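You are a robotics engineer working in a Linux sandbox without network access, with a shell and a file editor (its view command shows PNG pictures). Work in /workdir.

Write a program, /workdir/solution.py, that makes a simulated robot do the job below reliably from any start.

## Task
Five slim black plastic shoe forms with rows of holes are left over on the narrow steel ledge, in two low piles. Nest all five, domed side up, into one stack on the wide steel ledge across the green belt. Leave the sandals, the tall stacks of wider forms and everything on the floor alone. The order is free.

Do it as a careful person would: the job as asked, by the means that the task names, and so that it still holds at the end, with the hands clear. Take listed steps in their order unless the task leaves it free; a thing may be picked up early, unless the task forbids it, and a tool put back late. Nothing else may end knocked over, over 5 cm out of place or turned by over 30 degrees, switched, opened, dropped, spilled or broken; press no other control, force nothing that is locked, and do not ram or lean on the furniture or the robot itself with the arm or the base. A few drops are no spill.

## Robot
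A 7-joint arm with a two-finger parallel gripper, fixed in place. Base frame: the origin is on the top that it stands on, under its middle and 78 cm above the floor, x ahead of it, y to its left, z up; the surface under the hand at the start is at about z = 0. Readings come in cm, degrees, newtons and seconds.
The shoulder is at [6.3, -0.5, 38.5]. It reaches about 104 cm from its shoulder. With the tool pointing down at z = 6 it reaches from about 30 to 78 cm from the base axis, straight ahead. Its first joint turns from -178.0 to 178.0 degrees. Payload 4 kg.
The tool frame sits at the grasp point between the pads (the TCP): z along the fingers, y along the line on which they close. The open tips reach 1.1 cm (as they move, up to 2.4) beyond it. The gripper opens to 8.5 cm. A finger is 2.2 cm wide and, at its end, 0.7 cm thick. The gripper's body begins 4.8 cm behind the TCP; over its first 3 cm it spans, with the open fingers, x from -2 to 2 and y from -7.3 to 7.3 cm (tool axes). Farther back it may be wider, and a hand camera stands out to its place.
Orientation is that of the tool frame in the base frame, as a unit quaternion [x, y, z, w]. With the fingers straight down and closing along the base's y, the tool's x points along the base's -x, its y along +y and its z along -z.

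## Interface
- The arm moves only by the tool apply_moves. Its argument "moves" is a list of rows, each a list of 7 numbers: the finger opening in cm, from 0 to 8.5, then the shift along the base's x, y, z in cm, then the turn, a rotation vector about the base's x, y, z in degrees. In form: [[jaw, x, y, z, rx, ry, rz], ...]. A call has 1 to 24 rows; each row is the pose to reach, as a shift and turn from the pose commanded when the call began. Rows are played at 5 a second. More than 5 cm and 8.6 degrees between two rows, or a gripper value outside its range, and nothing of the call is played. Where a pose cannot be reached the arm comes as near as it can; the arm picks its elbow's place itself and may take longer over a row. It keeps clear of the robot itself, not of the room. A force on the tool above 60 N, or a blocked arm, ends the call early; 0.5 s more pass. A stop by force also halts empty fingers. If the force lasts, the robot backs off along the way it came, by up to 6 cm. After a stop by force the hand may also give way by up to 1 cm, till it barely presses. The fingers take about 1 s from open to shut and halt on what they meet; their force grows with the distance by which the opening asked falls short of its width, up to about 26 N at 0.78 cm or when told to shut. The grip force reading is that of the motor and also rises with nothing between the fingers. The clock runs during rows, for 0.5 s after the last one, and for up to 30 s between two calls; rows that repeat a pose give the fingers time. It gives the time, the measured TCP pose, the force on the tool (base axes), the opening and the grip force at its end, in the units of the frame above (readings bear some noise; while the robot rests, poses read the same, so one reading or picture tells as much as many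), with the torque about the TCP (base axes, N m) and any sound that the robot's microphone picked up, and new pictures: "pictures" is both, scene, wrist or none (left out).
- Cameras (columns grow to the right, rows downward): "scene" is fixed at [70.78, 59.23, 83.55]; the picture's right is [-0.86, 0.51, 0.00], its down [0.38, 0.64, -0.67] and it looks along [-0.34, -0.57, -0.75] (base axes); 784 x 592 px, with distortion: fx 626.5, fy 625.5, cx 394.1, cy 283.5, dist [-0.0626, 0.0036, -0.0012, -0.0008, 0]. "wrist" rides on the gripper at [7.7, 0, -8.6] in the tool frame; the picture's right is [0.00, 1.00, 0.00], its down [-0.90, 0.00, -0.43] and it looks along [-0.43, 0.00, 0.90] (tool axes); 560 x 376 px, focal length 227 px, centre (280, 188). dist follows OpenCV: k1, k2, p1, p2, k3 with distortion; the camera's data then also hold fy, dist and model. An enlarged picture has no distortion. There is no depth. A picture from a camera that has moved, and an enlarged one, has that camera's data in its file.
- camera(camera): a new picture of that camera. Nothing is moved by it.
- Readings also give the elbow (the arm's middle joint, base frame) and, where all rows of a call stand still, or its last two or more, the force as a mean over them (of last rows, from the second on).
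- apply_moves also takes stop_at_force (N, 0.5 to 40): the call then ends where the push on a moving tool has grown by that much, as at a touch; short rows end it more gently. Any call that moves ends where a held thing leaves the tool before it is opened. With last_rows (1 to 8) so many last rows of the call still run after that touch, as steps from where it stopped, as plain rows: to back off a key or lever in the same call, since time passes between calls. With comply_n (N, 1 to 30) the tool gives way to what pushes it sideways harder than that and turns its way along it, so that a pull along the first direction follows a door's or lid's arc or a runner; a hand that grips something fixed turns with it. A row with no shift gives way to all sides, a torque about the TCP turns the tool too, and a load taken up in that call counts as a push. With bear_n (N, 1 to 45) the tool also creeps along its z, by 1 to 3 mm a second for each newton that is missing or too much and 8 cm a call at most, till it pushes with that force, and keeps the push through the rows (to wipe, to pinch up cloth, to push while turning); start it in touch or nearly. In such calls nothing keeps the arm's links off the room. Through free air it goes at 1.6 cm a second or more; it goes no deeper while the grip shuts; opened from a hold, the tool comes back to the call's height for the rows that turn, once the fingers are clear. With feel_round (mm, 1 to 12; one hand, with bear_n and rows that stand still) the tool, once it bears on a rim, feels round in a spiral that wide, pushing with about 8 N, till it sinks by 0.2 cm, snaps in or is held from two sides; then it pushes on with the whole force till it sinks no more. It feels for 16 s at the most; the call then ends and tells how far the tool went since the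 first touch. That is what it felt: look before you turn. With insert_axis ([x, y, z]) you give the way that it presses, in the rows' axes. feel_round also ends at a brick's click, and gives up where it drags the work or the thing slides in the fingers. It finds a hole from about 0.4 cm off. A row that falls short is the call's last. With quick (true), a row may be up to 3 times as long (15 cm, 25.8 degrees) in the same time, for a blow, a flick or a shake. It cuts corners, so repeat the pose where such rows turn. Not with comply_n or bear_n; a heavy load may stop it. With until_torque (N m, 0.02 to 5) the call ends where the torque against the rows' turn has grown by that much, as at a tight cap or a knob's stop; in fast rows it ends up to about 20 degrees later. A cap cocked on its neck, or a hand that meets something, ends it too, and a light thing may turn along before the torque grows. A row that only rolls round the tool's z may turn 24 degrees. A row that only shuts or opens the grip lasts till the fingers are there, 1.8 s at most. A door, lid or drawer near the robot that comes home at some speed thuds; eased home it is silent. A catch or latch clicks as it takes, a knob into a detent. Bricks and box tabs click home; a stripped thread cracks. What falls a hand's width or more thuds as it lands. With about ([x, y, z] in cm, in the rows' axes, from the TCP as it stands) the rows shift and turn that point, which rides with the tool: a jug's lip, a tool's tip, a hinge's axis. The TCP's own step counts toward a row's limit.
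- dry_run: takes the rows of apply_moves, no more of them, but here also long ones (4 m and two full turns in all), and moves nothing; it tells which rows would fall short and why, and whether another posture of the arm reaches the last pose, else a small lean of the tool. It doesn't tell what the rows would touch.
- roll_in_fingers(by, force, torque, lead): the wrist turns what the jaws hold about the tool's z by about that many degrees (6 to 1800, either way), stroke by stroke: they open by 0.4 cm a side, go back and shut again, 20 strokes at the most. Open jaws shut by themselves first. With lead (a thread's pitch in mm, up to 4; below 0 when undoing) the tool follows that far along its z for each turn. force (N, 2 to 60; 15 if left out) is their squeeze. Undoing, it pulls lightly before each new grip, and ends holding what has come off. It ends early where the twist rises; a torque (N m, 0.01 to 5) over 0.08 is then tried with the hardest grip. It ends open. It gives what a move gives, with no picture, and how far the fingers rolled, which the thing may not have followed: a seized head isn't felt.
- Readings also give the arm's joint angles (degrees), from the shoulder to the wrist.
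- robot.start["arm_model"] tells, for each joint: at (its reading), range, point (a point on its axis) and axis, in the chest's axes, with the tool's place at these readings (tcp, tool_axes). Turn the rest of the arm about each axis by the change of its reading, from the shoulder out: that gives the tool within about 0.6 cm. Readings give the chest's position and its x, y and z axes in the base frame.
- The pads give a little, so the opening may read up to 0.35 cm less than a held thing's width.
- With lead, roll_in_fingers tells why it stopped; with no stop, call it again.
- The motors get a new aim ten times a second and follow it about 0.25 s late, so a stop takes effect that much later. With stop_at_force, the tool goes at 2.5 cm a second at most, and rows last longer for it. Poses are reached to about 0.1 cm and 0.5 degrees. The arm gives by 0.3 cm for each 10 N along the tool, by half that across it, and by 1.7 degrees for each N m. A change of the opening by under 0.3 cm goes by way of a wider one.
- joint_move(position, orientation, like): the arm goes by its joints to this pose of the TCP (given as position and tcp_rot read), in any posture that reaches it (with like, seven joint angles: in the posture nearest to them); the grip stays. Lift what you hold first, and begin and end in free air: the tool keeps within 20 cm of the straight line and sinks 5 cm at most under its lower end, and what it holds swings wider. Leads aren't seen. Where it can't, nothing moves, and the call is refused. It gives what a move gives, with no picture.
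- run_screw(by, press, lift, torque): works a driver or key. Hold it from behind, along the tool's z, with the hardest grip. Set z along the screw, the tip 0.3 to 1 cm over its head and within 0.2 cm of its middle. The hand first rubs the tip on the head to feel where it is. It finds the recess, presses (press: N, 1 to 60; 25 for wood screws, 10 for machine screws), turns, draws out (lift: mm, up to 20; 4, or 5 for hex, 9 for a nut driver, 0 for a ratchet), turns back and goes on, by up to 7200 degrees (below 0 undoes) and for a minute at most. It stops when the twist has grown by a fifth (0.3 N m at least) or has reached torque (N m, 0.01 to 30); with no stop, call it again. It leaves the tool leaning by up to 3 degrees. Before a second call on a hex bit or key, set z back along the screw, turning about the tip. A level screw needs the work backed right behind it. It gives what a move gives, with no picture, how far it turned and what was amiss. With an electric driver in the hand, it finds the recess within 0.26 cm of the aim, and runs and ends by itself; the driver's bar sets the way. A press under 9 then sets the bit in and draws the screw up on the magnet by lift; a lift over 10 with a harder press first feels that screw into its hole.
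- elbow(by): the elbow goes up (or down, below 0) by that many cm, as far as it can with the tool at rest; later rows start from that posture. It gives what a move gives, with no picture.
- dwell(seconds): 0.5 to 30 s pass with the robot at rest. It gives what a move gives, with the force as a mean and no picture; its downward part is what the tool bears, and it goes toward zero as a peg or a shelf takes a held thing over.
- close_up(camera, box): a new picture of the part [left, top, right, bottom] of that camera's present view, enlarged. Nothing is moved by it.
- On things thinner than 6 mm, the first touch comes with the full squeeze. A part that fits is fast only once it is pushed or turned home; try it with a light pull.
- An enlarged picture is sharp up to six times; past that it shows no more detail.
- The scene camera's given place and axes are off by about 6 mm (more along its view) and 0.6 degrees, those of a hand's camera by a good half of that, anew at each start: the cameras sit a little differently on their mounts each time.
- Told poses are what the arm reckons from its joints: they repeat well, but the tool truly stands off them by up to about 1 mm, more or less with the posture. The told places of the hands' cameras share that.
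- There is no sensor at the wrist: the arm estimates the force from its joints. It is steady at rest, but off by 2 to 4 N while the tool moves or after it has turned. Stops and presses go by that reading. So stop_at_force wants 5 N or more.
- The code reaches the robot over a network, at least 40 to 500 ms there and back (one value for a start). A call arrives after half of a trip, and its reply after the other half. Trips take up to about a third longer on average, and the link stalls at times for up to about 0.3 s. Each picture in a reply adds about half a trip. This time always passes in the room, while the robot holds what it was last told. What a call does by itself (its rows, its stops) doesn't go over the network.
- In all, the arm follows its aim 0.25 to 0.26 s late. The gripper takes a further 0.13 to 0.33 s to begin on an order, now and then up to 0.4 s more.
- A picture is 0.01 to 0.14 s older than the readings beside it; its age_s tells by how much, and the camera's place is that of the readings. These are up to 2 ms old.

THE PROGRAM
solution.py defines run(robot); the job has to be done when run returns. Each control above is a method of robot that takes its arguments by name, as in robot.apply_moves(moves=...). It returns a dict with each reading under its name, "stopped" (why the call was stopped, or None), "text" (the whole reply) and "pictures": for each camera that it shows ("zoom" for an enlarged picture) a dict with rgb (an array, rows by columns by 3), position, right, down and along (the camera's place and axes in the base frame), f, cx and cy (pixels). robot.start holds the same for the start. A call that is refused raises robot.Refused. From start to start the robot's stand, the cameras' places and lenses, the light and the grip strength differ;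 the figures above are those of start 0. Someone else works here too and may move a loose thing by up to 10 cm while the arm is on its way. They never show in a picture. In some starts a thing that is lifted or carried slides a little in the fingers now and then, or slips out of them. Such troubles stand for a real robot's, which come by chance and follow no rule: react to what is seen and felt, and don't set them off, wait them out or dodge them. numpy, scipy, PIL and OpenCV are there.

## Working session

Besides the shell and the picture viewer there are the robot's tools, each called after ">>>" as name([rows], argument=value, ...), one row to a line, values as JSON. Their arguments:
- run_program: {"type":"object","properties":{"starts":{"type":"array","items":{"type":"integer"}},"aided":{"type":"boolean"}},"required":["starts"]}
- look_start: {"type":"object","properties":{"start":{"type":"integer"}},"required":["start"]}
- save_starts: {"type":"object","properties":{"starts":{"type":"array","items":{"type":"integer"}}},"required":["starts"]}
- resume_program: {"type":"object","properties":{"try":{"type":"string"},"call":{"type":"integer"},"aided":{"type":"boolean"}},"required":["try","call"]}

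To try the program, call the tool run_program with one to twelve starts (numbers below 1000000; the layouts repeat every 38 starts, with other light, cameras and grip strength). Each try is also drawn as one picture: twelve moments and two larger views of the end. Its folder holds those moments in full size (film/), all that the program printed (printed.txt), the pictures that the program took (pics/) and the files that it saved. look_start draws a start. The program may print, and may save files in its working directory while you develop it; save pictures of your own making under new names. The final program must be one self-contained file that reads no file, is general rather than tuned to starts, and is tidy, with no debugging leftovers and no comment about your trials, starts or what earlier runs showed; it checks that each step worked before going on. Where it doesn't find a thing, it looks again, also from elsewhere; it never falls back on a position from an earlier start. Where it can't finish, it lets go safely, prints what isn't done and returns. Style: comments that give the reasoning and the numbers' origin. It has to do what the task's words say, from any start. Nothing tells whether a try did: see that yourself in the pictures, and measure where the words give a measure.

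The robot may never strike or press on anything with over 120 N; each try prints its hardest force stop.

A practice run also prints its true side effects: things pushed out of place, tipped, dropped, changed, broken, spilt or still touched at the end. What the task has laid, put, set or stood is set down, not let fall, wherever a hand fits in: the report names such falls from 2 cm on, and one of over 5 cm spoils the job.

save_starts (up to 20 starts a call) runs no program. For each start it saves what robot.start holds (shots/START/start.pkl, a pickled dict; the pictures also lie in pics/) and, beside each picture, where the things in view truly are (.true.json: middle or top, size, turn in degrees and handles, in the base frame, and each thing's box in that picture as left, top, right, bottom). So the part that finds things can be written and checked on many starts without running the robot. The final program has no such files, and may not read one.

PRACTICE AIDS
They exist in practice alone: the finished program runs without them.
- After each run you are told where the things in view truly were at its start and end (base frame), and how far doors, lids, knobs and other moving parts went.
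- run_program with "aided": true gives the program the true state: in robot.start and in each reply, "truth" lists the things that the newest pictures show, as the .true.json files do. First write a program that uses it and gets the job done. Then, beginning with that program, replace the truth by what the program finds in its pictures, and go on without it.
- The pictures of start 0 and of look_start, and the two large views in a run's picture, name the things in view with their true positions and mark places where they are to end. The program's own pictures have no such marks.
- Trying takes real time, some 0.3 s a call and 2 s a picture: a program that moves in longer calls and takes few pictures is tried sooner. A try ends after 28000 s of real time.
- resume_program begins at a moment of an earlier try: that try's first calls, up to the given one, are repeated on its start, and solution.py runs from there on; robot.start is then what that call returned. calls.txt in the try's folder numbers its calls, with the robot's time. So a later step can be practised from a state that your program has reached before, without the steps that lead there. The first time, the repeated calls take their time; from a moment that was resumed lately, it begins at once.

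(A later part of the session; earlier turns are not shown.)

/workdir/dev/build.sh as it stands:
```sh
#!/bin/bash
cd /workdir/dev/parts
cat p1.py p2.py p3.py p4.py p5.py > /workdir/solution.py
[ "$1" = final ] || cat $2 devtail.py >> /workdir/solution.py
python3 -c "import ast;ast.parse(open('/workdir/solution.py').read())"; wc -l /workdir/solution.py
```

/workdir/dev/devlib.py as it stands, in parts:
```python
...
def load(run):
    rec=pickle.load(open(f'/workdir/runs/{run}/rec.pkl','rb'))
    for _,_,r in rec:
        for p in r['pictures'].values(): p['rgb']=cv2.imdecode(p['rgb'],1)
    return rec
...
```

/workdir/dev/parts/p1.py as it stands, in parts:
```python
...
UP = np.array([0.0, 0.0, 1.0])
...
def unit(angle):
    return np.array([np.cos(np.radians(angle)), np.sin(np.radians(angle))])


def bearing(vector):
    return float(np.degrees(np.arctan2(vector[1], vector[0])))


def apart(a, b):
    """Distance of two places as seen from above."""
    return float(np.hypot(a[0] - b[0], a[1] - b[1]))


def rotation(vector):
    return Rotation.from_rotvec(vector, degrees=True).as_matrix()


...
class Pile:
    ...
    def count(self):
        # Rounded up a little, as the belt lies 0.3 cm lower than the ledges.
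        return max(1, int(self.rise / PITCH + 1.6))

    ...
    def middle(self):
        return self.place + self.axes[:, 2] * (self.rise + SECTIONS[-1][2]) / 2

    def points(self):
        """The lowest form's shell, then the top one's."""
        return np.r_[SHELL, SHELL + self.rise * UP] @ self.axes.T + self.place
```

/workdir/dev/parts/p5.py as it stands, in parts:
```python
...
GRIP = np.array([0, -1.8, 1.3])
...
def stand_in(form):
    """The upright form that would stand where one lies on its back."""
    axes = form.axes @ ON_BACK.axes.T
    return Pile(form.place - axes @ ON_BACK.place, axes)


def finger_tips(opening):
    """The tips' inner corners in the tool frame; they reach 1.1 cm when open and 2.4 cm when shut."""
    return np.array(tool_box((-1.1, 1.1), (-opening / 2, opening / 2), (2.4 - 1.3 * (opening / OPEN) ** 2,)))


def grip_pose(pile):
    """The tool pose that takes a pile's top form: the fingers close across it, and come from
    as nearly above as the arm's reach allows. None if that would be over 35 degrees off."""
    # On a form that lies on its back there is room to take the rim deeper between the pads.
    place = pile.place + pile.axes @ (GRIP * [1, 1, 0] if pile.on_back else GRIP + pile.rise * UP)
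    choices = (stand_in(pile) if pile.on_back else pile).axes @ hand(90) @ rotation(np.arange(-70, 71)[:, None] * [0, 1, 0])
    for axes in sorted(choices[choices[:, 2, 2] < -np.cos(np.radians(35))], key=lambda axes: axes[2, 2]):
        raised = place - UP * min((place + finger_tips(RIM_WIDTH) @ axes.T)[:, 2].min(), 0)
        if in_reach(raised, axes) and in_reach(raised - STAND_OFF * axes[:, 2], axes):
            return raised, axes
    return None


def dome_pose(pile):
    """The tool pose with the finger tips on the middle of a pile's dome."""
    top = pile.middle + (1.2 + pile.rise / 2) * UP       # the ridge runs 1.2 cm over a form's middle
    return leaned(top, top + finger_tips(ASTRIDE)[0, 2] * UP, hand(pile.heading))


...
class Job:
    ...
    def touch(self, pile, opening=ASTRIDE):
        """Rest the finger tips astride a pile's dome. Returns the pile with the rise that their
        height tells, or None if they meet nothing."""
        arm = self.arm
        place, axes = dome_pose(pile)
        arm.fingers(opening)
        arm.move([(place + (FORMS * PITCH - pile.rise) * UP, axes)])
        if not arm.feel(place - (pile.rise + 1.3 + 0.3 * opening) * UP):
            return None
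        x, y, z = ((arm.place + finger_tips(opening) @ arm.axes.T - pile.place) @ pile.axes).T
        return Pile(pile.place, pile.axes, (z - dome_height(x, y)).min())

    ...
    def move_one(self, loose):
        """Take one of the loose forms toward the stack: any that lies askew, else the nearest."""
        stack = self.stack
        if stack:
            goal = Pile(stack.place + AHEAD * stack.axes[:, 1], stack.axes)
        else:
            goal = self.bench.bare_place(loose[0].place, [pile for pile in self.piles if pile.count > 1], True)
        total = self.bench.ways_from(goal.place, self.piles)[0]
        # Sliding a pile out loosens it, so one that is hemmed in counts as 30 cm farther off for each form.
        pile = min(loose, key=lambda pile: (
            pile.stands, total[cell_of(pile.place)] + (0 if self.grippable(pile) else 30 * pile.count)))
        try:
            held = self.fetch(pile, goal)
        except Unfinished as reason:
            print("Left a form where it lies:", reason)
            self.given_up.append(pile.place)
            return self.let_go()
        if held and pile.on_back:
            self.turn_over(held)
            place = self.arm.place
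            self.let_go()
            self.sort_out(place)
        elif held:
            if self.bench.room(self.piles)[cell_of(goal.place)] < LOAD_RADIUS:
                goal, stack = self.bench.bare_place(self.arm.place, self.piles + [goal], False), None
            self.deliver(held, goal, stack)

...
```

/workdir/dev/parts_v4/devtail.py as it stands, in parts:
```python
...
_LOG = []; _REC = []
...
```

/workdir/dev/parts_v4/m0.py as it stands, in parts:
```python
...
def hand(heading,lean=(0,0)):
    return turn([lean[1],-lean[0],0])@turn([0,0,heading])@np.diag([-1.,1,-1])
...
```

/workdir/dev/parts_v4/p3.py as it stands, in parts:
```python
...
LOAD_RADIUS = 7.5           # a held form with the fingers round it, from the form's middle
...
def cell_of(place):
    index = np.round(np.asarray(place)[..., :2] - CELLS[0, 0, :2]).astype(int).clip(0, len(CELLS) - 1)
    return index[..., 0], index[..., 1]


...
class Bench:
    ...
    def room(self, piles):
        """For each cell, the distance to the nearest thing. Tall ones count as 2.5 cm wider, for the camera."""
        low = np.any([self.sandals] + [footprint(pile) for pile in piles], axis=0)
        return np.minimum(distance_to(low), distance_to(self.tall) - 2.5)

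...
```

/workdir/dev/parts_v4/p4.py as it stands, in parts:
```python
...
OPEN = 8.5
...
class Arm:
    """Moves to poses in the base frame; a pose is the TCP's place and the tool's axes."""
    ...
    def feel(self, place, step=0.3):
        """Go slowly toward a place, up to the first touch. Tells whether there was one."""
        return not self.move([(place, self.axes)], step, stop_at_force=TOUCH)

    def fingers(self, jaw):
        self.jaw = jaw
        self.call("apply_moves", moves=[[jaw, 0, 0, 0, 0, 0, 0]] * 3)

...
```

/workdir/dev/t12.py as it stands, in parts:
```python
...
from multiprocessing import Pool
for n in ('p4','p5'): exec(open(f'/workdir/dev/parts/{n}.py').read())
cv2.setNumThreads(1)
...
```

```bash
cd /workdir; python3 - <<'E'
def sub(f,a,b,n=1):
    p='/workdir/dev/parts/'+f; t=open(p).read(); assert t.count(a)==n,(f,a,t.count(a)); open(p,'w').write(t.replace(a,b))
t=open('/workdir/dev/parts/p5.py').read()
a=t.index('def grip_pose('); b=t.index('    for axes in sorted(choices')
t=t[:a]+'''def grip_pose(pile):
    """The tool pose that takes a pile's top form: the fingers close across it, and come from
    as nearly above as the arm's reach allows. None if that would be over 35 degrees off."""
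    # On a form that lies on its back there is room to take the rim deeper between the pads.
    place = pile.place + pile.axes @ (GRIP * [1, 1, 0] if pile.on_back else GRIP + pile.rise * UP)
    upright = (stand_in(pile) if pile.on_back else pile).axes
    roll = np.degrees(np.arcsin(upright[2, 0].clip(-1, 1)))
    if abs(roll) > 60:
        return None
    # The hand follows a form's roll by 20 degrees at most, or its wide side would meet the bench.
    upright = rotation((roll - np.clip(roll, -20, 20)) * np.r_[unit(bearing(upright[:, 0]) + 90), 0]) @ upright
    choices = upright @ hand(90) @ rotation(np.arange(-70, 71)[:, None] * [0, 1, 0])
'''+t[b:]
open('/workdir/dev/parts/p5.py','w').write(t)
sub('p5.py','''    top = pile.middle + (1.2 + pile.rise / 2) * UP       # the ridge runs 1.2 cm over a form's middle
''','''    top = np.r_[pile.middle[:2], pile.points()[:, 2].max() - 1.1]      # the ridge is that much lower than at the rear
''')
sub('p5.py','''        if not arm.feel(place - (pile.rise + 1.3 + 0.3 * opening) * UP):''','''        if not arm.feel(place - ((place + finger_tips(opening) @ axes.T)[:, 2].min() - 0.4) * UP):''')
sub('p5.py','''            if self.bench.room(self.piles)[cell_of(goal.place)] < LOAD_RADIUS:
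''','''            # A form that leaned far may lie any way in the fingers, so it is first set down nearby.
            if pile.axes[2, 2] < np.cos(np.radians(20)) or self.bench.room(self.piles)[cell_of(goal.place)] < LOAD_RADIUS:
''')
E
cat > dev/parts/x4.py <<'E'

# dev: drop carried forms on purpose
import zlib
_move = Arm.move; _carry = Job.carry; _S = dict(on=False, n=0, rng=None)
def _carry2(self, held, goal):
    if _S['rng'] is None: _S['rng'] = np.random.default_rng(zlib.crc32(self.arm.robot.start['pictures']['wrist']['rgb'].tobytes()))
    _S['on'] = _S['n'] < 4 and _S['rng'].random() < 0.75 and any(apart(p.place, self.arm.place) < 22 and self.bench.narrow[cell_of(p.place)] > -5 for p in self.piles)
    return _carry(self, held, goal)
def _move2(self, poses, *a, **k):
    if _S['on']:
        _S['on'] = False; _S['n'] += 1; rng = _S['rng']
        _move(self, poses[:rng.integers(2, 7)], *a, **k)
        _move(self, [(self.place + rng.uniform(0, 2) * UP, rotation(rng.normal(0, 9, 3)) @ self.axes)])
        self.fingers(OPEN); _LOG.append('DROPPED'); return False
    return _move(self, poses, *a, **k)
Job.carry = _carry2; Arm.move = _move2
E
dev/build.sh dev x4.py
```

```text
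1307 /workdir/solution.py
```

>>> run_program(starts=[43,44,45,46,47,48], aided=true)

```text
start 43: the program ran to its end; ended at 527 s after 206 calls; force stops 0; side effects: none; picture: runs/022_start43/film.png
truly, at the start (base frame, cm): slim shoe form middle [77.6, 1.8, 3.6], turned 33.0 degrees; slim shoe form middle [77.6, 1.9, 2.9], turned 33.0 degrees; slim shoe form middle [77.6, 1.9, 2.3], turned 33.0 degrees; slim shoe form middle [63.6, -14.9, 3.0], turned 92.0 degrees; slim shoe form middle [63.6, -14.9, 2.3], turned 92.0 degrees; wide shoe form middle [50.6, -25.2, 14.0], turned 46.0 degrees; wide shoe form middle [50.7, -25.3, 13.4], turned 46.0 degrees; wide shoe form middle [50.7, -25.4, 12.8], turned 46.0 degrees; wide shoe form middle [50.8, -25.4, 12.2], turned 46.0 degrees; wide shoe form middle [50.8, -25.5, 11.6], turned 46.0 degrees; wide shoe form middle [50.9, -25.5, 11.0], turned 46.0 degrees; wide shoe form middle [51.0, -25.6, 10.5], turned 46.0 degrees; wide shoe form middle [51.0, -25.7, 9.9], turned 46.0 degrees; wide shoe form middle [44.3, -32.9, 13.4], turned 45.0 degrees; wide shoe form middle [51.1, -25.7, 9.3], turned 46.0 degrees; wide shoe form middle [44.4, -33.0, 12.8], turned 45.0 degrees
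truly, at the end (base frame, cm): slim shoe form middle [79.6, 4.1, 3.9], turned 17.0 degrees; slim shoe form middle [77.6, 1.9, 2.9], turned 33.0 degrees; slim shoe form middle [77.6, 1.9, 2.3], turned 33.0 degrees; slim shoe form middle [43.5, 46.6, 2.3], turned 145.0 degrees; slim shoe form middle [43.4, 46.6, 2.9], turned 145.0 degrees; sandal strap middle [68.2, 25.9, 5.7], turned to -0.0 degrees (shut 0.0, open 125.0); sandal strap middle [58.3, 17.7, 5.7], turned to -0.0 degrees (shut 0.0, open 125.0); sandal middle [68.9, 24.1, 3.5], turned 28.0 degrees; sandal middle [59.8, 16.4, 3.5], turned 43.0 degrees
truly, parts that move: sandal strap turns from 0 (shut) to 125 (open) degrees: -0 at the start, -0 to -0 on the way, -0 at the end; sandal strap turns from 0 (shut) to 125 (open) degrees: -0 at the start, -0 to -0 on the way, -0 at the end; sandal strap turns from 0 (shut) to 125 (open) degrees: -0 at the start, -0 to -0 on the way, -0 at the end; sandal strap turns from 0 (shut) to 125 (open) degrees: -0 at the start, -0 to -0 on the way, -0 at the end; sandal strap turns from 0 (shut) to 125 (open) degrees: -0 at the start, -0 to -0 on the way, -0 at the end; sandal strap turns from 0 (shut) to 125 (open) degrees: -0 at the start, -0 to -0 on the way, -0 at the end; sandal strap turns from 0 (shut) to 125 (open) degrees: -0 at the start, -0 to -0 on the way, -0 at the end; sandal strap turns from 0 (shut) to 125 (open) degrees: -0 at the start, -0 to -0 on the way, -0 at the end
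Left a form where it lies: a form lies where the hand can't grip it
Not done: 2 of 5 forms are nested on the wide ledge, and 0 can't be found
calls 206 {'sort_out': 8, 'pick': 7, 'let_go': 7, 'slide': 1} lost 1

start 44: the program ran to its end; ended at 270 s after 99 calls; force stops 0; side effects: none; picture: runs/022_start44/film.png
truly, at the start (base frame, cm): slim shoe form middle [74.1, -1.7, 3.6], turned 33.0 degrees; slim shoe form middle [74.1, -1.7, 2.9], turned 33.0 degrees; slim shoe form middle [74.0, -1.7, 2.3], turned 33.0 degrees; slim shoe form middle [60.1, -18.5, 3.0], turned 92.0 degrees; slim shoe form middle [60.0, -18.5, 2.3], turned 92.0 degrees; wide shoe form middle [47.1, -28.8, 14.0], turned 46.0 degrees; wide shoe form middle [47.1, -28.8, 13.4], turned 46.0 degrees; wide shoe form middle [47.2, -28.9, 12.8], turned 46.0 degrees; wide shoe form middle [47.2, -28.9, 12.2], turned 46.0 degrees; wide shoe form middle [47.3, -29.0, 11.6], turned 46.0 degrees; wide shoe form middle [47.4, -29.1, 11.0], turned 46.0 degrees; wide shoe form middle [47.4, -29.1, 10.5], turned 46.0 degrees; wide shoe form middle [47.5, -29.2, 9.9], turned 46.0 degrees; wide shoe form middle [47.6, -29.3, 9.3], turned 46.0 degrees; wide shoe form middle [47.7, -29.3, 8.7], turned 46.0 degrees; wide shoe form middle [47.7, -29.4, 8.1], turned 46.0 degrees
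truly, at the end (base frame, cm): slim shoe form middle [73.0, 6.2, 2.5], turned -4.0 degrees; slim shoe form middle [74.0, -1.7, 2.9], turned 33.0 degrees; slim shoe form middle [74.0, -1.7, 2.3], turned 33.0 degrees; slim shoe form middle [61.2, -8.8, 2.3], turned 165.0 degrees; slim shoe form middle [60.2, -19.3, 2.3], turned 87.0 degrees; wide shoe form middle [47.1, -28.8, 14.0], turned 46.0 degrees; wide shoe form middle [47.1, -28.8, 13.4], turned 46.0 degrees; wide shoe form middle [47.2, -28.9, 12.8], turned 46.0 degrees; wide shoe form middle [47.2, -28.9, 12.2], turned 46.0 degrees; wide shoe form middle [47.3, -29.0, 11.6], turned 46.0 degrees; wide shoe form middle [47.4, -29.1, 11.0], turned 46.0 degrees; wide shoe form middle [47.4, -29.1, 10.5], turned 46.0 degrees; wide shoe form middle [47.5, -29.2, 9.9], turned 46.0 degrees; wide shoe form middle [47.6, -29.3, 9.3], turned 46.0 degrees; wide shoe form middle [47.7, -29.3, 8.7], turned 46.0 degrees; wide shoe form middle [47.7, -29.4, 8.1], turned 46.0 degrees
truly, parts that move: sandal strap turns from 0 (shut) to 125 (open) degrees: -0 at the start, -0 to -0 on the way, -0 at the end; sandal strap turns from 0 (shut) to 125 (open) degrees: -0 at the start, -0 to -0 on the way, -0 at the end; sandal strap turns from 0 (shut) to 125 (open) degrees: -0 at the start, -0 to -0 on the way, -0 at the end; sandal strap turns from 0 (shut) to 125 (open) degrees: -0 at the start, -0 to -0 on the way, -0 at the end; sandal strap turns from 0 (shut) to 125 (open) degrees: -0 at the start, -0 to -0 on the way, -0 at the end; sandal strap turns from 0 (shut) to 125 (open) degrees: -0 at the start, -0 to -0 on the way, -0 at the end; sandal strap turns from 0 (shut) to 125 (open) degrees: -0 at the start, -0 to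 -0 on the way, -0 at the end
Left a form where it lies: a form lies where the hand can't grip it
Left a form where it lies: a form lies where the hand can't grip it
Left a form where it lies: a form lies where the hand can't grip it
Left a form where it lies: a form lies where the hand can't grip it
Not done: 0 of 5 forms are nested on the wide ledge, and 0 can't be found
calls 99 {'sort_out': 4, 'pick': 2, 'let_go': 7} lost 0

start 45: the program ran to its end; ended at 1492 s after 566 calls; force stops 0; side effects: none; picture: runs/022_start45/film.png
truly, at the start (base frame, cm): slim shoe form middle [42.6, 40.6, 3.6], turned -147.0 degrees; wide steel ledge top [111.4, 30.1, 0.0], turned -135.0 degrees; slim shoe form middle [42.6, 40.6, 2.9], turned -147.0 degrees; slim shoe form middle [42.6, 40.5, 2.3], turned -147.0 degrees; slim shoe form middle [56.6, 57.4, 3.0], turned -88.0 degrees; slim shoe form middle [56.6, 57.4, 2.3], turned -88.0 degrees; sandal strap middle [52.1, 16.5, 5.7], turned to -0.0 degrees (shut 0.0, open 125.0); sandal middle [51.3, 18.4, 3.5], turned -152.0 degrees; sandal strap middle [61.9, 24.8, 5.7], turned to -0.0 degrees (shut 0.0, open 125.0); sandal strap middle [32.3, -5.2, 5.7], turned to -0.0 degrees (shut 0.0, open 125.0); sandal middle [60.4, 26.0, 3.5], turned -137.0 degrees; sandal middle [30.6, -4.2, 3.5], turned -131.0 degrees; sandal strap middle [23.2, -13.7, 5.7], turned to -0.0 degrees (shut 0.0, open 125.0); sandal middle [22.0, -12.1, 3.5], turned -138.0 degrees
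truly, at the end (base frame, cm): slim shoe form middle [70.1, -9.7, 2.3], turned 80.0 degrees; wide steel ledge top [111.4, 30.1, 0.0], turned -135.0 degrees; slim shoe form middle [69.7, -9.6, 2.9], turned 80.0 degrees; slim shoe form middle [69.6, -9.6, 4.0], turned 80.0 degrees; slim shoe form middle [69.6, -9.6, 3.4], turned 80.0 degrees; slim shoe form middle [69.7, -9.6, 4.7], turned 80.0 degrees; sandal strap middle [52.1, 16.5, 5.7], turned to -0.0 degrees (shut 0.0, open 125.0); sandal strap middle [61.9, 24.8, 5.7], turned to -0.0 degrees (shut 0.0, open 125.0); sandal middle [51.3, 18.4, 3.5], turned -152.0 degrees; sandal middle [60.4, 26.0, 3.5], turned -137.0 degrees; sandal strap middle [74.7, 40.3, 5.7], turned to -0.0 degrees (shut 0.0, open 125.0)
truly, parts that move: sandal strap turns from 0 (shut) to 125 (open) degrees: -0 at the start, -0 to -0 on the way, -0 at the end; sandal strap turns from 0 (shut) to 125 (open) degrees: -0 at the start, -0 to -0 on the way, -0 at the end; sandal strap turns from 0 (shut) to 125 (open) degrees: -0 at the start, -0 to -0 on the way, -0 at the end; sandal strap turns from 0 (shut) to 125 (open) degrees: -0 at the start, -0 to -0 on the way, -0 at the end; sandal strap turns from 0 (shut) to 125 (open) degrees: -0 at the start, -0 to -0 on the way, -0 at the end; emergency stop slides from 0 (shut) to 8 (open) mm: 0 at the start, 0 to 0 on the way, 0 at the end; direction switch turns from 0 (shut) to 90 (open) degrees: 0 at the start, 0 to 0 on the way, 0 at the end; speed dial turns from 0 (shut) to 100 (open) degrees: 50 at the start, 50 to 50 on the way, 50 at the end
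Done: five forms are nested on the wide ledge.
calls 566 {'sort_out': 20, 'pick': 21, 'let_go': 12, 'slide': 2, 'account_for_all': 1} lost 2

start 46: the program ran to its end; ended at 2532 s after 779 calls; force stops 0; side effects: form e tipped; form e top on the floor; form e was dropped, not set down; picture: runs/022_start46/film.png
truly, at the start (base frame, cm): slim shoe form middle [77.6, 1.8, 3.6], turned 33.0 degrees; wide steel ledge top [8.8, 12.4, 0.0], turned 45.0 degrees; slim shoe form middle [77.6, 1.9, 2.9], turned 33.0 degrees; slim shoe form middle [77.6, 1.9, 2.3], turned 33.0 degrees; slim shoe form middle [63.6, -14.9, 3.0], turned 92.0 degrees; slim shoe form middle [63.6, -14.9, 2.3], turned 92.0 degrees; sandal strap middle [58.3, 17.7, 5.7], turned to -0.0 degrees (shut 0.0, open 125.0); sandal strap middle [45.5, 2.1, 5.7], turned to -0.0 degrees (shut 0.0, open 125.0); sandal middle [59.8, 16.4, 3.5], turned 43.0 degrees; sandal middle [47.1, 0.9, 3.5], turned 43.0 degrees; sandal strap middle [38.9, -6.1, 5.7], turned to -0.0 degrees (shut 0.0, open 125.0); sandal strap middle [68.2, 25.9, 5.7], turned to -0.0 degrees (shut 0.0, open 125.0); sandal middle [39.5, -7.9, 3.5], turned 26.0 degrees
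truly, at the end (base frame, cm): wide steel ledge top [8.8, 12.4, 0.0], turned 45.0 degrees; slim shoe form middle [84.1, 7.2, 1.3], turned -153.0 degrees; slim shoe form middle [78.0, 2.0, 2.3], turned 35.0 degrees; slim shoe form middle [41.3, 43.9, 2.3], turned 141.0 degrees; slim shoe form middle [41.3, 43.9, 2.9], turned 141.0 degrees; sandal strap middle [58.3, 17.7, 5.7], turned to -0.0 degrees (shut 0.0, open 125.0); sandal strap middle [68.2, 25.9, 5.7], turned to -0.0 degrees (shut 0.0, open 125.0); sandal middle [59.8, 16.4, 3.5], turned 43.0 degrees; sandal middle [68.9, 24.1, 3.5], turned 28.0 degrees; sandal strap middle [44.8, 2.4, 5.7], turned to -0.0 degrees (shut 0.0, open 125.0); sandal middle [46.4, 1.2, 3.5], turned 43.0 degrees
truly, parts that move: sandal strap turns from 0 (shut) to 125 (open) degrees: -0 at the start, -0 to -0 on the way, -0 at the end; sandal strap turns from 0 (shut) to 125 (open) degrees: -0 at the start, -0 to -0 on the way, -0 at the end; sandal strap turns from 0 (shut) to 125 (open) degrees: -0 at the start, -0 to -0 on the way, -0 at the end; sandal strap turns from 0 (shut) to 125 (open) degrees: -0 at the start, -0 to -0 on the way, -0 at the end; sandal strap turns from 0 (shut) to 125 (open) degrees: -0 at the start, -0 to -0 on the way, -0 at the end; sandal strap turns from 0 (shut) to 125 (open) degrees: -0 at the start, -0 to -0 on the way, -0 at the end; sandal strap turns from 0 (shut) to 125 (open) degrees: -0 at the start, -0 to -0 on the way, -0 at the end; sandal strap turns from 0 (shut) to 125 (open) degrees: -0 at the start, -0 to -0 on the way, -0 at the end
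Left a form where it lies: a form lies where the hand can't grip it
Left a form where it lies: a form lies where the hand can't grip it
Not done: 2 of 5 forms are nested on the wide ledge, and 1 can't be found
calls 779 {'sort_out': 43, 'pick': 9, 'let_go': 10, 'slide': 20} lost 10

start 47: the program ran to its end; ended at 433 s after 157 calls; force stops 0; side effects: none; picture: runs/022_start47/film.png
truly, at the start (base frame, cm): slim shoe form middle [74.1, -1.7, 3.6], turned 33.0 degrees; slim shoe form middle [74.1, -1.7, 2.9], turned 33.0 degrees; slim shoe form middle [74.0, -1.6, 2.3], turned 33.0 degrees; slim shoe form middle [60.1, -18.5, 3.0], turned 92.0 degrees; slim shoe form middle [60.0, -18.5, 2.3], turned 92.0 degrees; wide shoe form middle [40.8, -36.4, 13.4], turned 45.0 degrees; wide shoe form middle [40.9, -36.5, 12.8], turned 45.0 degrees; wide shoe form middle [40.9, -36.5, 12.2], turned 45.0 degrees; wide shoe form middle [41.0, -36.6, 11.6], turned 45.0 degrees; wide shoe form middle [41.0, -36.6, 11.1], turned 45.0 degrees; wide shoe form middle [41.1, -36.7, 10.5], turned 45.0 degrees; wide shoe form middle [47.1, -28.8, 14.0], turned 46.0 degrees; wide shoe form middle [41.2, -36.8, 9.9], turned 45.0 degrees; wide shoe form middle [47.1, -28.8, 13.4], turned 46.0 degrees; wide shoe form middle [41.2, -36.8, 9.3], turned 45.0 degrees; wide shoe form middle [47.2, -28.9, 12.8], turned 46.0 degrees
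truly, at the end (base frame, cm): slim shoe form middle [42.4, 45.9, 2.3], turned 149.0 degrees; slim shoe form middle [75.1, 0.1, 3.6], turned 20.0 degrees; slim shoe form middle [73.8, -1.9, 2.3], turned 31.0 degrees; slim shoe form middle [60.0, -11.7, 2.3], turned 100.0 degrees; slim shoe form middle [60.3, -19.0, 2.3], turned 89.0 degrees; wide shoe form middle [47.1, -28.8, 14.0], turned 46.0 degrees; wide shoe form middle [47.1, -28.8, 13.4], turned 46.0 degrees; wide shoe form middle [47.2, -28.9, 12.8], turned 46.0 degrees; wide shoe form middle [47.2, -28.9, 12.2], turned 46.0 degrees; wide shoe form middle [47.3, -29.0, 11.6], turned 46.0 degrees; wide shoe form middle [47.4, -29.0, 11.0], turned 46.0 degrees; wide shoe form middle [47.4, -29.1, 10.5], turned 46.0 degrees; wide shoe form middle [47.5, -29.2, 9.9], turned 46.0 degrees; wide shoe form middle [47.6, -29.3, 9.3], turned 46.0 degrees; wide shoe form middle [47.7, -29.3, 8.7], turned 46.0 degrees; wide shoe form middle [47.7, -29.4, 8.1], turned 46.0 degrees
truly, parts that move: sandal strap turns from 0 (shut) to 125 (open) degrees: -0 at the start, -0 to -0 on the way, -0 at the end; sandal strap turns from 0 (shut) to 125 (open) degrees: -0 at the start, -0 to -0 on the way, -0 at the end; sandal strap turns from 0 (shut) to 125 (open) degrees: -0 at the start, -0 to -0 on the way, -0 at the end; sandal strap turns from 0 (shut) to 125 (open) degrees: -0 at the start, -0 to -0 on the way, -0 at the end; sandal strap turns from 0 (shut) to 125 (open) degrees: -0 at the start, -0 to -0 on the way, -0 at the end; sandal strap turns from 0 (shut) to 125 (open) degrees: -0 at the start, -0 to -0 on the way, -0 at the end; sandal strap turns from 0 (shut) to 125 (open) degrees: -0 at the start, -0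 to -0 on the way, -0 at the end
Left a form where it lies: a form lies where the hand can't grip it
Left a form where it lies: a form lies where the hand can't grip it
Left a form where it lies: a form lies where the hand can't grip it
Not done: 1 of 5 forms are nested on the wide ledge, and 0 can't be found
calls 157 {'sort_out': 6, 'pick': 4, 'let_go': 7, 'slide': 1} lost 0

start 48: the program ran to its end; ended at 254 s after 82 calls; force stops 0; side effects: none; picture: runs/022_start48/film.png
truly, at the start (base frame, cm): slim shoe form middle [42.6, 40.6, 3.6], turned -147.0 degrees; wide steel ledge top [111.4, 30.1, 0.0], turned -135.0 degrees; slim shoe form middle [42.6, 40.6, 2.9], turned -147.0 degrees; slim shoe form middle [42.6, 40.5, 2.3], turned -147.0 degrees; slim shoe form middle [56.6, 57.4, 3.0], turned -88.0 degrees; slim shoe form middle [56.6, 57.4, 2.3], turned -88.0 degrees; sandal strap middle [52.1, 16.5, 5.7], turned to -0.0 degrees (shut 0.0, open 125.0); sandal strap middle [32.3, -5.2, 5.7], turned to -0.0 degrees (shut 0.0, open 125.0); sandal middle [51.3, 18.4, 3.5], turned -152.0 degrees; sandal middle [30.6, -4.2, 3.5], turned -131.0 degrees; sandal strap middle [61.9, 24.8, 5.7], turned to -0.0 degrees (shut 0.0, open 125.0); sandal strap middle [23.2, -13.7, 5.7], turned to -0.0 degrees (shut 0.0, open 125.0); sandal middle [60.4, 26.0, 3.5], turned -137.0 degrees
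truly, at the end (base frame, cm): slim shoe form middle [35.2, 15.0, 2.2], turned 176.0 degrees; slim shoe form middle [42.7, 40.7, 2.9], turned -147.0 degrees; slim shoe form middle [42.7, 40.7, 2.3], turned -147.0 degrees; slim shoe form middle [56.6, 57.4, 3.0], turned -88.0 degrees; slim shoe form middle [56.6, 57.4, 2.3], turned -88.0 degrees; sandal strap middle [52.1, 16.5, 5.7], turned to -0.0 degrees (shut 0.0, open 125.0); sandal middle [51.3, 18.4, 3.5], turned -152.0 degrees; sandal strap middle [32.3, -5.2, 5.7], turned to -0.0 degrees (shut 0.0, open 125.0); sandal middle [30.6, -4.2, 3.5], turned -131.0 degrees; sandal strap middle [61.9, 24.8, 5.7], turned to -0.0 degrees (shut 0.0, open 125.0); sandal middle [60.4, 26.0, 3.5], turned -137.0 degrees; sandal strap middle [23.2, -13.7, 5.7], turned to -0.0 degrees (shut 0.0, open 125.0)
truly, parts that move: sandal strap turns from 0 (shut) to 125 (open) degrees: -0 at the start, -0 to -0 on the way, -0 at the end; sandal strap turns from 0 (shut) to 125 (open) degrees: -0 at the start, -0 to -0 on the way, -0 at the end; sandal strap turns from 0 (shut) to 125 (open) degrees: -0 at the start, -0 to -0 on the way, -0 at the end; sandal strap turns from 0 (shut) to 125 (open) degrees: -0 at the start, -0 to -0 on the way, -0 at the end; emergency stop slides from 0 (shut) to 8 (open) mm: 0 at the start, 0 to 0 on the way, 0 at the end; direction switch turns from 0 (shut) to 90 (open) degrees: 0 at the start, 0 to 0 on the way, 0 at the end; speed dial turns from 0 (shut) to 100 (open) degrees: 50 at the start, 50 to 50 on the way, 50 at the end; stop button slides from 0 (shut) to 5 (open) mm: -0 at the start, -0 to -0 on the way, -0 at the end
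Not done: the arm didn't get where it was sent
calls 82 {'sort_out': 4, 'pick': 2, 'let_go': 3, 'slide': 1} lost 0
```

```bash
cd /workdir; cat > dev/lh.py <<'E'
"""terse log: actions, and the truth after each sort_out"""
import sys,re
run=sys.argv[1]; a=int(sys.argv[2]) if len(sys.argv)>2 else 0; b=int(sys.argv[3]) if len(sys.argv)>3 else 9999
n=0; T=[]; lastT=None; lastP=None; inso=False
sh=lambda s:re.sub(r' s[\d.]+','',s).replace('.00','').replace(',0.0 h',' h').replace(' t0 ',' ').replace('P(','(')
for l in open(f'/workdir/runs/{run}/log.txt'):
    l=l.rstrip(); m=re.match(r'\s+#(\d+)',l)
    if m: n=int(m.group(1))
    if not a<=n<=b: continue
    if m:
        t=re.findall(r'\([^()]* t-?\d+\)',l)
        if inso and len(t)>=len(T): T=t
        if 'left the' in l or 'blocked' in l or 'its limit' in l or 'short' in l: print('  !',re.sub(r' el\[[^\]]*\]| f\[[^\]]*\]','',l.strip())[:110])
    elif l.startswith('> sort_out'): inso=True; T=[]
    elif l.startswith('< sort_out'):
        inso=False; P=sh(l.split('|')[1]); 
        if (P,T)!=(lastP,lastT): print(n,'SO',P,'' if T==lastT else '\n       true '+' '.join(T).replace(' t0)',')'))
        lastP,lastT=P,T
    elif re.match(r'> (slide|pick|push|bring_out|turn_over|account)',l): print(n,sh(l)[2:120])
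    elif re.match(r'< (pick|nest|lined_up) (None|False)',l): print(n,l.split('|')[0])
    elif l[:1] not in '<>': print(n,l[:150])
E
for s in 43 44 48; do echo == $s; python3 dev/lh.py 022_start$s 12 | cut -c1-200; done
```

```text
== 43
13 SO  [(63.5,-14.8 h-178 n2) (77.5,1.9 h123 n3)] 
       true 
22 pick [(77.5,2.0 h123 n3)]
28 DROPPED
34 SO  [(63.5,-14.8 h-178 n2) (77.5,2.0 h123 n2) (78.4,3.8,1.9 h108 t34 n1)] 
       true (79.6,4.1,3.9 y17 t33) (77.6,1.9,2.9 y33) (77.6,1.9,2.3 y33) (63.6,-14.9,3.0 y92) (63.6,-14.9,2.3 y92)
36 bring_out [(78.4,3.8,1.9 h108 t34 n1)]
48 pick [(63.6,-14.9 h-178 n2)]
73 pick [(63.7,-14.9 h-179 n1)]
81 DROPPED
88 SO  [(77.5,2.0 h123 n2) (78.4,3.8,1.9 h108 t34 n1) (43.2,46.3 h-125 n1) (66.1,-14.5 h-171 n1)] 
       true (79.6,4.1,3.9 y17 t33) (77.6,1.9,2.9 y33) (77.6,1.9,2.3 y33) (43.3,46.3,2.3 y145) (66.2,-14.6,2.3 y99)
97 pick [(66.2,-14.5 h-171 n1)]
105 DROPPED
111 SO  [(78.4,3.8,1.9 h108 t34 n1) (43.2,46.3 h-125 n1) (62.7,-7.0 h173 n1) (77.6,1.9 h123 n2)] 
       true (79.6,4.1,3.9 y17 t33) (77.6,1.9,2.9 y33) (77.6,1.9,2.3 y33) (43.3,46.3,2.3 y145) (62.8,-7.1,2.3 y83)
120 pick [(62.7,-7.0 h173 n1)]
128 DROPPED
134 SO  [(78.4,3.8,1.9 h108 t34 n1) (43.2,46.3 h-125 n1) (64.4,-4.6 h168 n1) (77.6,1.9 h123 n2)] 
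       true (79.6,4.1,3.9 y17 t33) (77.6,1.9,2.9 y33) (77.6,1.9,2.3 y33) (43.3,46.3,2.3 y145) (64.5,-4.7,2.3 y78)
143 pick [(64.4,-4.6 h168 n1)]
  ! #149 apply22 t394.2 p[61.04, 3.13, 10.55] w5.03 J7 4 stopped in row 9: the held thing left the tool; the comma
155 SO  [(78.4,3.8,1.9 h108 t34 n1) (43.2,46.3 h-125 n1) (77.6,1.9 h123 n2) (67.2,-2.0 h176 n1)] 
       true (79.6,4.1,3.9 y17 t33) (77.6,1.9,2.9 y33) (77.6,1.9,2.3 y33) (43.3,46.3,2.3 y145) (67.3,-2.0,2.3 y86)
164 bring_out [(67.3,-2.0 h176 n1)]
164 slide [(67.3,-2.0 h176 n1) [-2.0, -3.5, 0.0]]
174 SO  [(78.4,3.8,1.9 h108 t34 n1) (43.2,46.3 h-125 n1) (65.3,-5.8 h-169 n1) (77.6,1.9 h123 n2)] 
       true (79.6,4.1,3.9 y17 t33) (77.6,1.9,2.9 y33) (77.6,1.9,2.3 y33) (43.3,46.3,2.3 y145) (65.4,-5.9,2.3 y101)
183 pick [(65.4,-5.8 h-169 n1)]
== 44
13 SO  [(60.1,-18.4 h-178 n2) (74.1,-1.6 h123 n3)] 
       true 
22 pick [(74.0,-1.6 h123 n3)]
28 DROPPED
34 SO  [(60.1,-18.4 h-178 n2) (74.0,-1.6 h123 n2) (73.2,6.0,0.2 h85 t6 n1)] 
       true (73.0,6.0,2.6 y-5 t5) (74.0,-1.7,2.9 y33) (74.0,-1.7,2.3 y33) (60.1,-18.5,3.0 y92) (60.0,-18.5,2.3 y92)
36 bring_out [(73.2,6.0,0.2 h85 t6 n1)]
48 bring_out [(74.0,-1.7 h123 n2)]
60 pick [(60.1,-18.5 h-178 n2)]
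66 DROPPED
72 SO  [(73.2,6.0,0.2 h85 t6 n1) (74.0,-1.7 h123 n2) (60.2,-19.2 h177 n1) (61.2,-8.8 h-106 n1)] 
       true (73.0,6.2,2.5 y-4 t4) (74.0,-1.7,2.9 y33) (74.0,-1.7,2.3 y33) (61.2,-8.8,2.3 y165) (60.2,-19.3,2.3 y87)
81 bring_out [(61.2,-8.8 h-105 n1)]
93 bring_out [(60.2,-19.3 h177 n1)]
== 48
12 SO  [(42.6,40.5 h-57 n3) (56.6,57.3 h2 n2)] 
       true 
22 pick [(42.6,40.4 h-57 n3)]
28 DROPPED
35 SO  [(56.6,57.3 h2 n2) (38.3,29.7 h-70 n1) (42.7,40.6 h-57 n2)] 
       true (38.3,29.7,2.3 y-160) (42.7,40.7,2.9 y-147) (42.7,40.7,2.3 y-147) (56.6,57.4,3.0 y-88) (56.6,57.4,2.3 y-88)
44 bring_out [(38.2,29.6 h-70 n1)]
44 slide [(38.2,29.6 h-70 n1) [-3.1, -11.6, 0.0]]
55 SO  [(56.6,57.3 h2 n2) (42.7,40.6 h-57 n2) (34.0,19.6 h-55 n1)] 
       true (34.0,19.6,2.3 y-145 t3) (42.7,40.7,2.9 y-147) (42.7,40.7,2.3 y-147) (56.6,57.4,3.0 y-88) (56.6,57.4,2.3 y-88)
64 pick [(34.0,19.4 h-56 n1)]
72 DROPPED
```

```bash
cd /workdir; python3 dev/lg.py 022_start48 70 82 f | cut -c1-200; for s in 47; do echo == $s; python3 dev/lh.py 022_start$s 60 | cut -c1-200; done; echo == 46; python3 dev/lh.py 022_start46 12 | cut -c1-170 | head -60
```

```text
  #70 apply7 t229.1 p[35.14, 15.45, 3.92] w7.31 J7 -20 
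  #71 apply2 t230.2 p[35.2, 15.49, 4.17] w7.31 J7 -40 
  #72 apply3 t231.9 p[35.16, 15.48, 4.14] w8.53 J7 -40 
DROPPED
< carry False 
> let_go []
  #73 apply3 t233.3 p[35.16, 15.48, 4.14] w8.53 J7 -40 
  #74 apply2 t234.4 p[34.46, 14.76, 9.05] w8.53 J7 -37 
  #75 apply3 t235.8 p[34.47, 14.76, 9.01] w8.53 J7 -37 
< let_go None 
> sort_out [[34.5, 14.8, 9.0]]
  #76 apply22 t240.9 p[38.87, 6.95, 23.99] w8.53 J7 -75 
  #77 apply6 t242.8 p[39.44, 5.12, 21.98] w8.53 J7 -91 PIC (35.2,15.0,2.2 y176 t2) (42.7,40.7,2.9 y-147 t0) (42.7,40.7,2.3 y-147 t0) (56.6,57.4,3.0 y-88 t0) (56.6,57.4,2.3 y-88 t0)
  #78 apply17 t247.0 p[34.85, 14.97, 23.15] w8.53 J7 -65 PIC 
  #79 apply17 t250.3 p[31.31, 21.92, 24.08] w8.53 J7 -21 PIC 
> let_go []
  #80 apply3 t251.7 p[31.34, 21.9, 24.1] w8.53 J7 -21 
  #81 apply2 t252.9 p[30.6, 22.44, 28.98] w8.53 J7 -17 
  #82 apply3 t254.2 p[30.6, 22.46, 28.99] w8.53 J7 -17 
< let_go None 
== 47
64 pick [(79.8,11.5 h46 n1)]
92 pick [(73.9,-1.7 h123 n2)]
98 DROPPED
104 SO  [(60.0,-18.5 h-178 n2) (42.3,45.9 h-122 n1) (73.8,-1.9 h121 n1) (74.2,-0.2,1.4 h110 t22 n1)] 
       true (42.4,45.9,2.3 y149) (75.1,0.1,3.6 y20 t23) (73.8,-1.9,2.3 y31) (60.1,-18.5,3.0 y92) (60.0,-18.5,2.3 y92)
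106 bring_out [(74.2,-0.2,1.4 h110 t22 n1)]
118 pick [(60.0,-18.5 h-178 n2)]
124 DROPPED
130 SO  [(42.3,45.9 h-122 n1) (73.8,-1.9 h121 n1) (74.2,-0.2,1.4 h110 t22 n1) (59.9,-11.7 h-170 n1) (60.2,-19.0 h179 n1)] 
       true (42.4,45.9,2.3 y149) (75.1,0.1,3.6 y20 t23) (73.8,-1.9,2.3 y31) (60.0,-11.7,2.3 y100) (60.2,-19.0,2.3 y89)
139 bring_out [(59.9,-11.7 h-170 n1)]
151 bring_out [(60.1,-19.0 h179 n1)]
== 46
12 SO  [(63.7,-15.0 h-178 n2) (77.7,1.9 h123 n3)] 
       true 
16 SO  [(63.7,-15.0 h-178 n2) (77.7,1.9 h123 n3)] 
       true (77.6,1.8,3.6 y33) (77.6,1.9,2.9 y33) (77.6,1.9,2.3 y33) (63.6,-14.9,3.0 y92) (63.6,-14.9,2.3 y92)
29 pick [(77.9,1.9 h123 n3)]
  ! #33 apply22 t138.7 p[84.28, 7.33, 8.66] w5.02 J7 -31 stopped in row 8: the held thing left the tool; the comma
39 SO  [(63.7,-15.0 h-178 n2) (78.0,2.0 h123 n2) (77.5,2.6,1.1 h123 t2 n1)] 
       true (77.4,2.7,3.5 y33 t1) (77.8,2.0,2.9 y33) (77.8,2.0,2.3 y33) (63.6,-14.9,3.0 y92) (63.6,-14.9,2.3 y92)
41 pick [(77.5,2.6,1.1 h123 t2 n1)]
47 DROPPED
53 SO  [(63.7,-15.0 h-178 n2) (78.0,2.0 h123 n2) (97.3,13.7 h57 n1)] 
       true (97.2,13.6,2.3 y-33) (77.8,2.0,2.9 y33) (77.8,2.0,2.3 y33) (63.6,-14.9,3.0 y92) (63.6,-14.9,2.3 y92)
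66 SO  [(63.7,-15.0 h-178 n2) (78.0,2.0 h123 n2) (97.6,13.6 h57 n1)] 
       true (97.4,13.6,2.3 y-34) (77.8,2.0,2.9 y33) (77.8,2.0,2.3 y33) (63.6,-14.9,3.0 y92) (63.6,-14.9,2.3 y92)
76 pick [(78.1,2.2 h123 n2)]
82 DROPPED
88 SO  [(63.7,-15.0 h-178 n2) (97.6,13.6 h57 n1) (78.1,2.1 h124 n1) (84.0,7.7,3.3 h117 t168 n1)] 
       true (97.4,13.6,2.3 y-34) (84.1,7.2,1.3 y-153 t167) (77.9,2.0,2.3 y34) (63.6,-14.9,3.0 y92) (63.6,-14.9,2.3 y92)
90 bring_out [(84.0,7.7,3.3 h117 t168 n1)]
106 SO  [(63.7,-15.0 h-178 n2) (78.1,2.1 h124 n1) (84.0,7.7,3.3 h117 t168 n1) (97.9,13.5 h57 n1)] 
       true (97.7,13.5,2.3 y-33) (84.1,7.2,1.3 y-153 t167) (77.9,2.0,2.3 y34) (63.6,-14.9,3.0 y92) (63.6,-14.9,2.3 y92)
119 SO  [(63.7,-15.0 h-178 n2) (78.1,2.1 h124 n1) (84.0,7.7,3.3 h117 t168 n1) (98.0,13.4 h57 n1)] 
       true (97.9,13.4,2.3 y-33) (84.1,7.2,1.3 y-153 t167) (77.9,2.0,2.3 y34) (63.6,-14.9,3.0 y92) (63.6,-14.9,2.3 y92)
132 SO  [(63.7,-15.0 h-178 n2) (78.1,2.1 h124 n1) (84.0,7.7,3.3 h117 t168 n1) (98.4,13.3 h57 n1)] 
       true (98.3,13.3,2.3 y-34) (84.1,7.2,1.3 y-153 t167) (77.9,2.0,2.3 y34) (63.6,-14.9,3.0 y92) (63.6,-14.9,2.3 y92)
145 SO  [(63.7,-15.0 h-178 n2) (78.1,2.1 h124 n1) (84.0,7.7,3.3 h117 t168 n1) (98.6,13.3 h56 n1)] 
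       true (98.4,13.2,2.3 y-34) (84.1,7.2,1.3 y-153 t167) (77.9,2.0,2.3 y34) (63.6,-14.9,3.0 y92) (63.6,-14.9,2.3 y92)
158 SO  [(63.7,-15.0 h-178 n2) (78.1,2.1 h124 n1) (84.0,7.7,3.3 h117 t168 n1) (98.8,13.2 h56 n1)] 
       true (98.6,13.1,2.3 y-34) (84.1,7.2,1.3 y-153 t167) (77.9,2.0,2.3 y34) (63.6,-14.9,3.0 y92) (63.6,-14.9,2.3 y92)
171 SO  [(63.7,-15.0 h-178 n2) (78.1,2.1 h124 n1) (84.0,7.7,3.3 h117 t168 n1) (99.0,13.1 h56 n1)] 
       true (98.8,13.1,2.3 y-34) (84.1,7.2,1.3 y-153 t167) (77.9,2.0,2.3 y34) (63.6,-14.9,3.0 y92) (63.6,-14.9,2.3 y92)
181 bring_out [(99.4,12.8 h54 n1)]
181 slide [(99.4,12.8 h54 n1) [-14.1, 14.1, 0.0]]
196 SO  [(63.7,-15.0 h-178 n2) (78.1,2.1 h124 n1) (84.0,7.7,3.3 h117 t168 n1) (99.8,12.5 h55 n1)] 
       true (99.7,12.5,2.3 y-36) (84.1,7.2,1.3 y-153 t167) (77.9,2.0,2.3 y34) (63.6,-14.9,3.0 y92) (63.6,-14.9,2.3 y92)
209 SO  [(63.7,-15.0 h-178 n2) (78.1,2.1 h124 n1) (84.0,7.7,3.3 h117 t168 n1) (100.1,12.5 h54 n1)] 
       true (99.9,12.4,2.3 y-36) (84.1,7.2,1.3 y-153 t167) (77.9,2.0,2.3 y34) (63.6,-14.9,3.0 y92) (63.6,-14.9,2.3 y92)
222 SO  [(63.7,-15.0 h-178 n2) (78.1,2.1 h124 n1) (84.0,7.7,3.3 h117 t168 n1) (100.4,12.3 h54 n1)] 
       true (100.2,12.3,2.3 y-36) (84.1,7.2,1.3 y-153 t167) (77.9,2.0,2.3 y34) (63.6,-14.9,3.0 y92) (63.6,-14.9,2.3 y92)
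235 SO  [(63.7,-15.0 h-178 n2) (78.1,2.1 h124 n1) (84.0,7.7,3.3 h117 t168 n1)] 
       true (56.4,-9.2,-75.7 y57) (84.1,7.2,1.3 y-153 t167) (77.9,2.0,2.3 y34) (63.6,-14.9,3.0 y92) (63.6,-14.9,2.3 y92)
245 bring_out [(78.1,2.1 h125 n1)]
257 pick [(63.7,-14.8 h-178 n2)]
263 DROPPED
269 SO  [(84.0,7.7,3.3 h117 t168 n1) (78.1,2.1 h125 n1) (63.7,-14.9 h-175 n1) (62.3,-15.0,0.5 h-175 t5 n1)] 
       true (56.4,-9.2,-75.7 y57) (84.1,7.2,1.3 y-153 t167) (78.0,2.0,2.3 y35) (62.0,-15.0,2.9 y94 t5) (63.6,-14.9,2.3 y94)
271 pick [(62.3,-15.0,0.5 h-175 t5 n1)]
277 DROPPED
283 SO  [(84.0,7.7,3.3 h117 t168 n1) (78.1,2.1 h125 n1) (63.7,-15.0 h-176 n1) (63.8,-1.9,3.4 h163 t169 n1)] 
       true (56.4,-9.2,-75.7 y57) (84.1,7.2,1.3 y-153 t167) (78.0,2.0,2.3 y35) (64.2,-1.9,1.3 y-107 t168) (63.6,-15.0,2.3 y94)
285 pick [(63.8,-1.9,3.4 h163 t169 n1)]
288 turn_over [(-1.7,-0.0,0.3 h-180 t11 n1)]
305 SO  [(84.0,7.7,3.3 h117 t168 n1) (78.1,2.1 h125 n1) (63.7,-15.0 h-176 n1) (35.4,25.3 h-40 n1)] 
       true (56.4,-9.2,-75.7 y57) (84.1,7.2,1.3 y-153 t167) (78.0,2.0,2.3 y35) (35.3,25.3,2.3 y-131) (63.6,-15.0,2.3 y94)
317 SO  [(84.0,7.7,3.3 h117 t168 n1) (78.1,2.1 h125 n1) (63.7,-15.0 h-176 n1) (27.6,20.5 h-28 n1)] 
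       true (56.4,-9.2,-75.7 y57) (84.1,7.2,1.3 y-153 t167) (78.0,2.0,2.3 y35) (27.5,20.5,2.3 y-118) (63.6,-15.0,2.3 y94)
327 pick [(27.6,20.4 h-28 n1)]
355 pick [(63.7,-14.9 h-176 n1)]
  ! #361 apply22 t1086.4 p[61.58, 3.69, 10.59] w6.23 J7 28 stopped in row 15: the held thing left the tool; the co
367 SO  [(84.0,7.7,3.3 h117 t168 n1) (78.1,2.1 h125 n1) (41.1,43.6 h-129 n1) (60.0,3.2 h-155 n1)] 
```

```bash
cd /workdir; python3 - <<'E'
import pickle
R=pickle.load(open('runs/022_start48/rec.pkl','rb'))
for i in (63,68,71,75,76,77,78): r=R[i][2]; print(i+1,r['position'],r['joint angles'],r['elbow'],r['stopped'])
print(R[78][2]['text'][:600])
E
python3 dev/lg.py 022_start46 53 63 f | cut -c1-140 | grep -v "^>"; grep -A8 "^> touch \[P(97" runs/022_start46/log.txt | sed -n 3,5p | cut -c1-150
```

```text
64 [33.99, 19.46, 10.83] [171.7, -56.4, 119.4, 128.3, 76.1, 48.3, 18.9] [40.6, -3.6, 62.19] None
69 [32.99, 20.95, 1.55] [175.5, -75.8, 121.5, 127.4, 97.8, 56.9, 2.8] [46.7, -1.69, 49.3] None
72 [35.16, 15.48, 4.14] [158.5, -77.6, 117.1, 140.4, 115.5, 60.7, -39.7] [44.71, -13.71, 48.09] None
76 [38.87, 6.95, 23.99] [129.6, -39.1, 108.0, 120.7, 32.3, 50.3, -74.9] [23.7, -19.2, 71.5] None
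77 [39.44, 5.12, 21.98] [132.6, -39.1, 118.4, 118.4, 26.8, 48.9, -90.9] [24.79, -18.18, 71.49] None
78 [34.85, 14.97, 23.15] [145.7, -28.0, 102.9, 139.4, 63.9, 33.8, -64.8] [22.61, -9.72, 75.91] None
79 [31.31, 21.92, 24.08] [175.3, -50.0, 92.3, 123.7, 61.2, 77.2, -21.0] [37.8, -1.41, 66.0] None
clock: 250.3
position: [31.31, 21.92, 24.08]
tcp_rot: [0.693, 0.715, 0.006, 0.095]
contact_force: [0.2, -1.3, -0.6]
ft_torque: [0.42, 0.0, 0.04]
gripper_width: 8.53
finger_force: 0.0
joint angles: [175.3, -50.0, 92.3, 123.7, 61.2, 77.2, -21.0]
elbow: [37.8, -1.41, 66.0]
out of reach, approached as far as the arm can: row 12 (row 12: joint 1 at its end (1 is at the shoulder); short by 0.8 cm and 6.0 degrees)
joints allow a turn about the tool's z of: [160.0, -190.0]
chest position: [-0.01, 0.01, 38.49]
chest axes: [[1.0, 0.0, 0.0], [0.0, 1.0, 0.0], [0.0, 0.0, 1.0]]
  #53 apply16 t205.0 p[78.82, 19.69, 21.99] w8.51 J7 81 PIC (97.2,13.6,2.3 y-33 t0) (77.8,2.0,2.9 y33 t0) (77.8,2.0,2.3 y33 t0) (63.6,-14.9,
< sort_out None | [P(63.7,-15.0,0.0 h-178 t0 n2.00 s1.00) P(78.0,2.0,0.0 h123 t0 n2.00 s1.00) P(97.3,13.7,0.0 h57 t0 n1.00 s1.00)]
< deliver None 
< move_one None 
  #54 apply14 t209.5 p[75.25, 35.3, 35.99] w8.51 J7 16 PIC 
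  #55 apply11 t212.5 p[89.71, 12.61, 35.23] w8.51 J7 13 PIC 
  #56 apply22 t217.8 p[92.76, 12.94, 16.5] w8.51 J7 -100 
  #57 apply3 t219.1 p[92.71, 12.98, 9.24] w8.51 J7 -98 PIC 
< close_look P(97.3,13.6,0.0 h57 t0 n1.00 s0.90) 
  #58 apply3 t221.6 p[92.7, 13.02, 9.2] w2.51 J7 -98 
  #59 apply1 t222.6 p[95.87, 13.37, 8.31] w2.51 J7 -110 
  #60 apply17 t225.2 p[95.97, 13.46, 6.69] w2.51 J7 -110 stopped in row 9: the force on the tool changed by as much as was aske 
< touch P(97.3,13.6,0.0 h57 t0 n1.47 s0.00) 
  #61 apply2 t227.0 p[92.87, 12.8, 10.61] w2.51 J7 -95 
  #62 apply3 t230.1 p[92.76, 12.94, 10.55] w8.51 J7 -95 
  #63 apply2 t231.2 p[92.73, 12.99, 9.84] w8.51 J7 -97 PIC (97.4,13.6,2.3 y-34 t0)
< close_look None 
< count_by_touch None 
      #59 apply1 t222.6 p[95.87, 13.37, 8.31] w2.51 f[-2.1, 4.4, -4.1] J7 -110 el[46.0, 13.0, 40.0]  
      #60 apply17 t225.2 p[95.97, 13.46, 6.69] w2.51 f[1.2, 0.2, 0.9] J7 -110 el[46.0, 12.0, 39.0] stopped in row 9: the force on the tool changed by 
< touch P(97.3,13.6,0.0 h57 t0 n1.47 s0.00) | [P(63.7,-15.0,0.0 h-178 t0 n2.00 s1.00) P(78.0,2.0,0.0 h123 t0 n2.00 s1.00) P(97.3,13.6,0.0 h57 t0 n1.00
```

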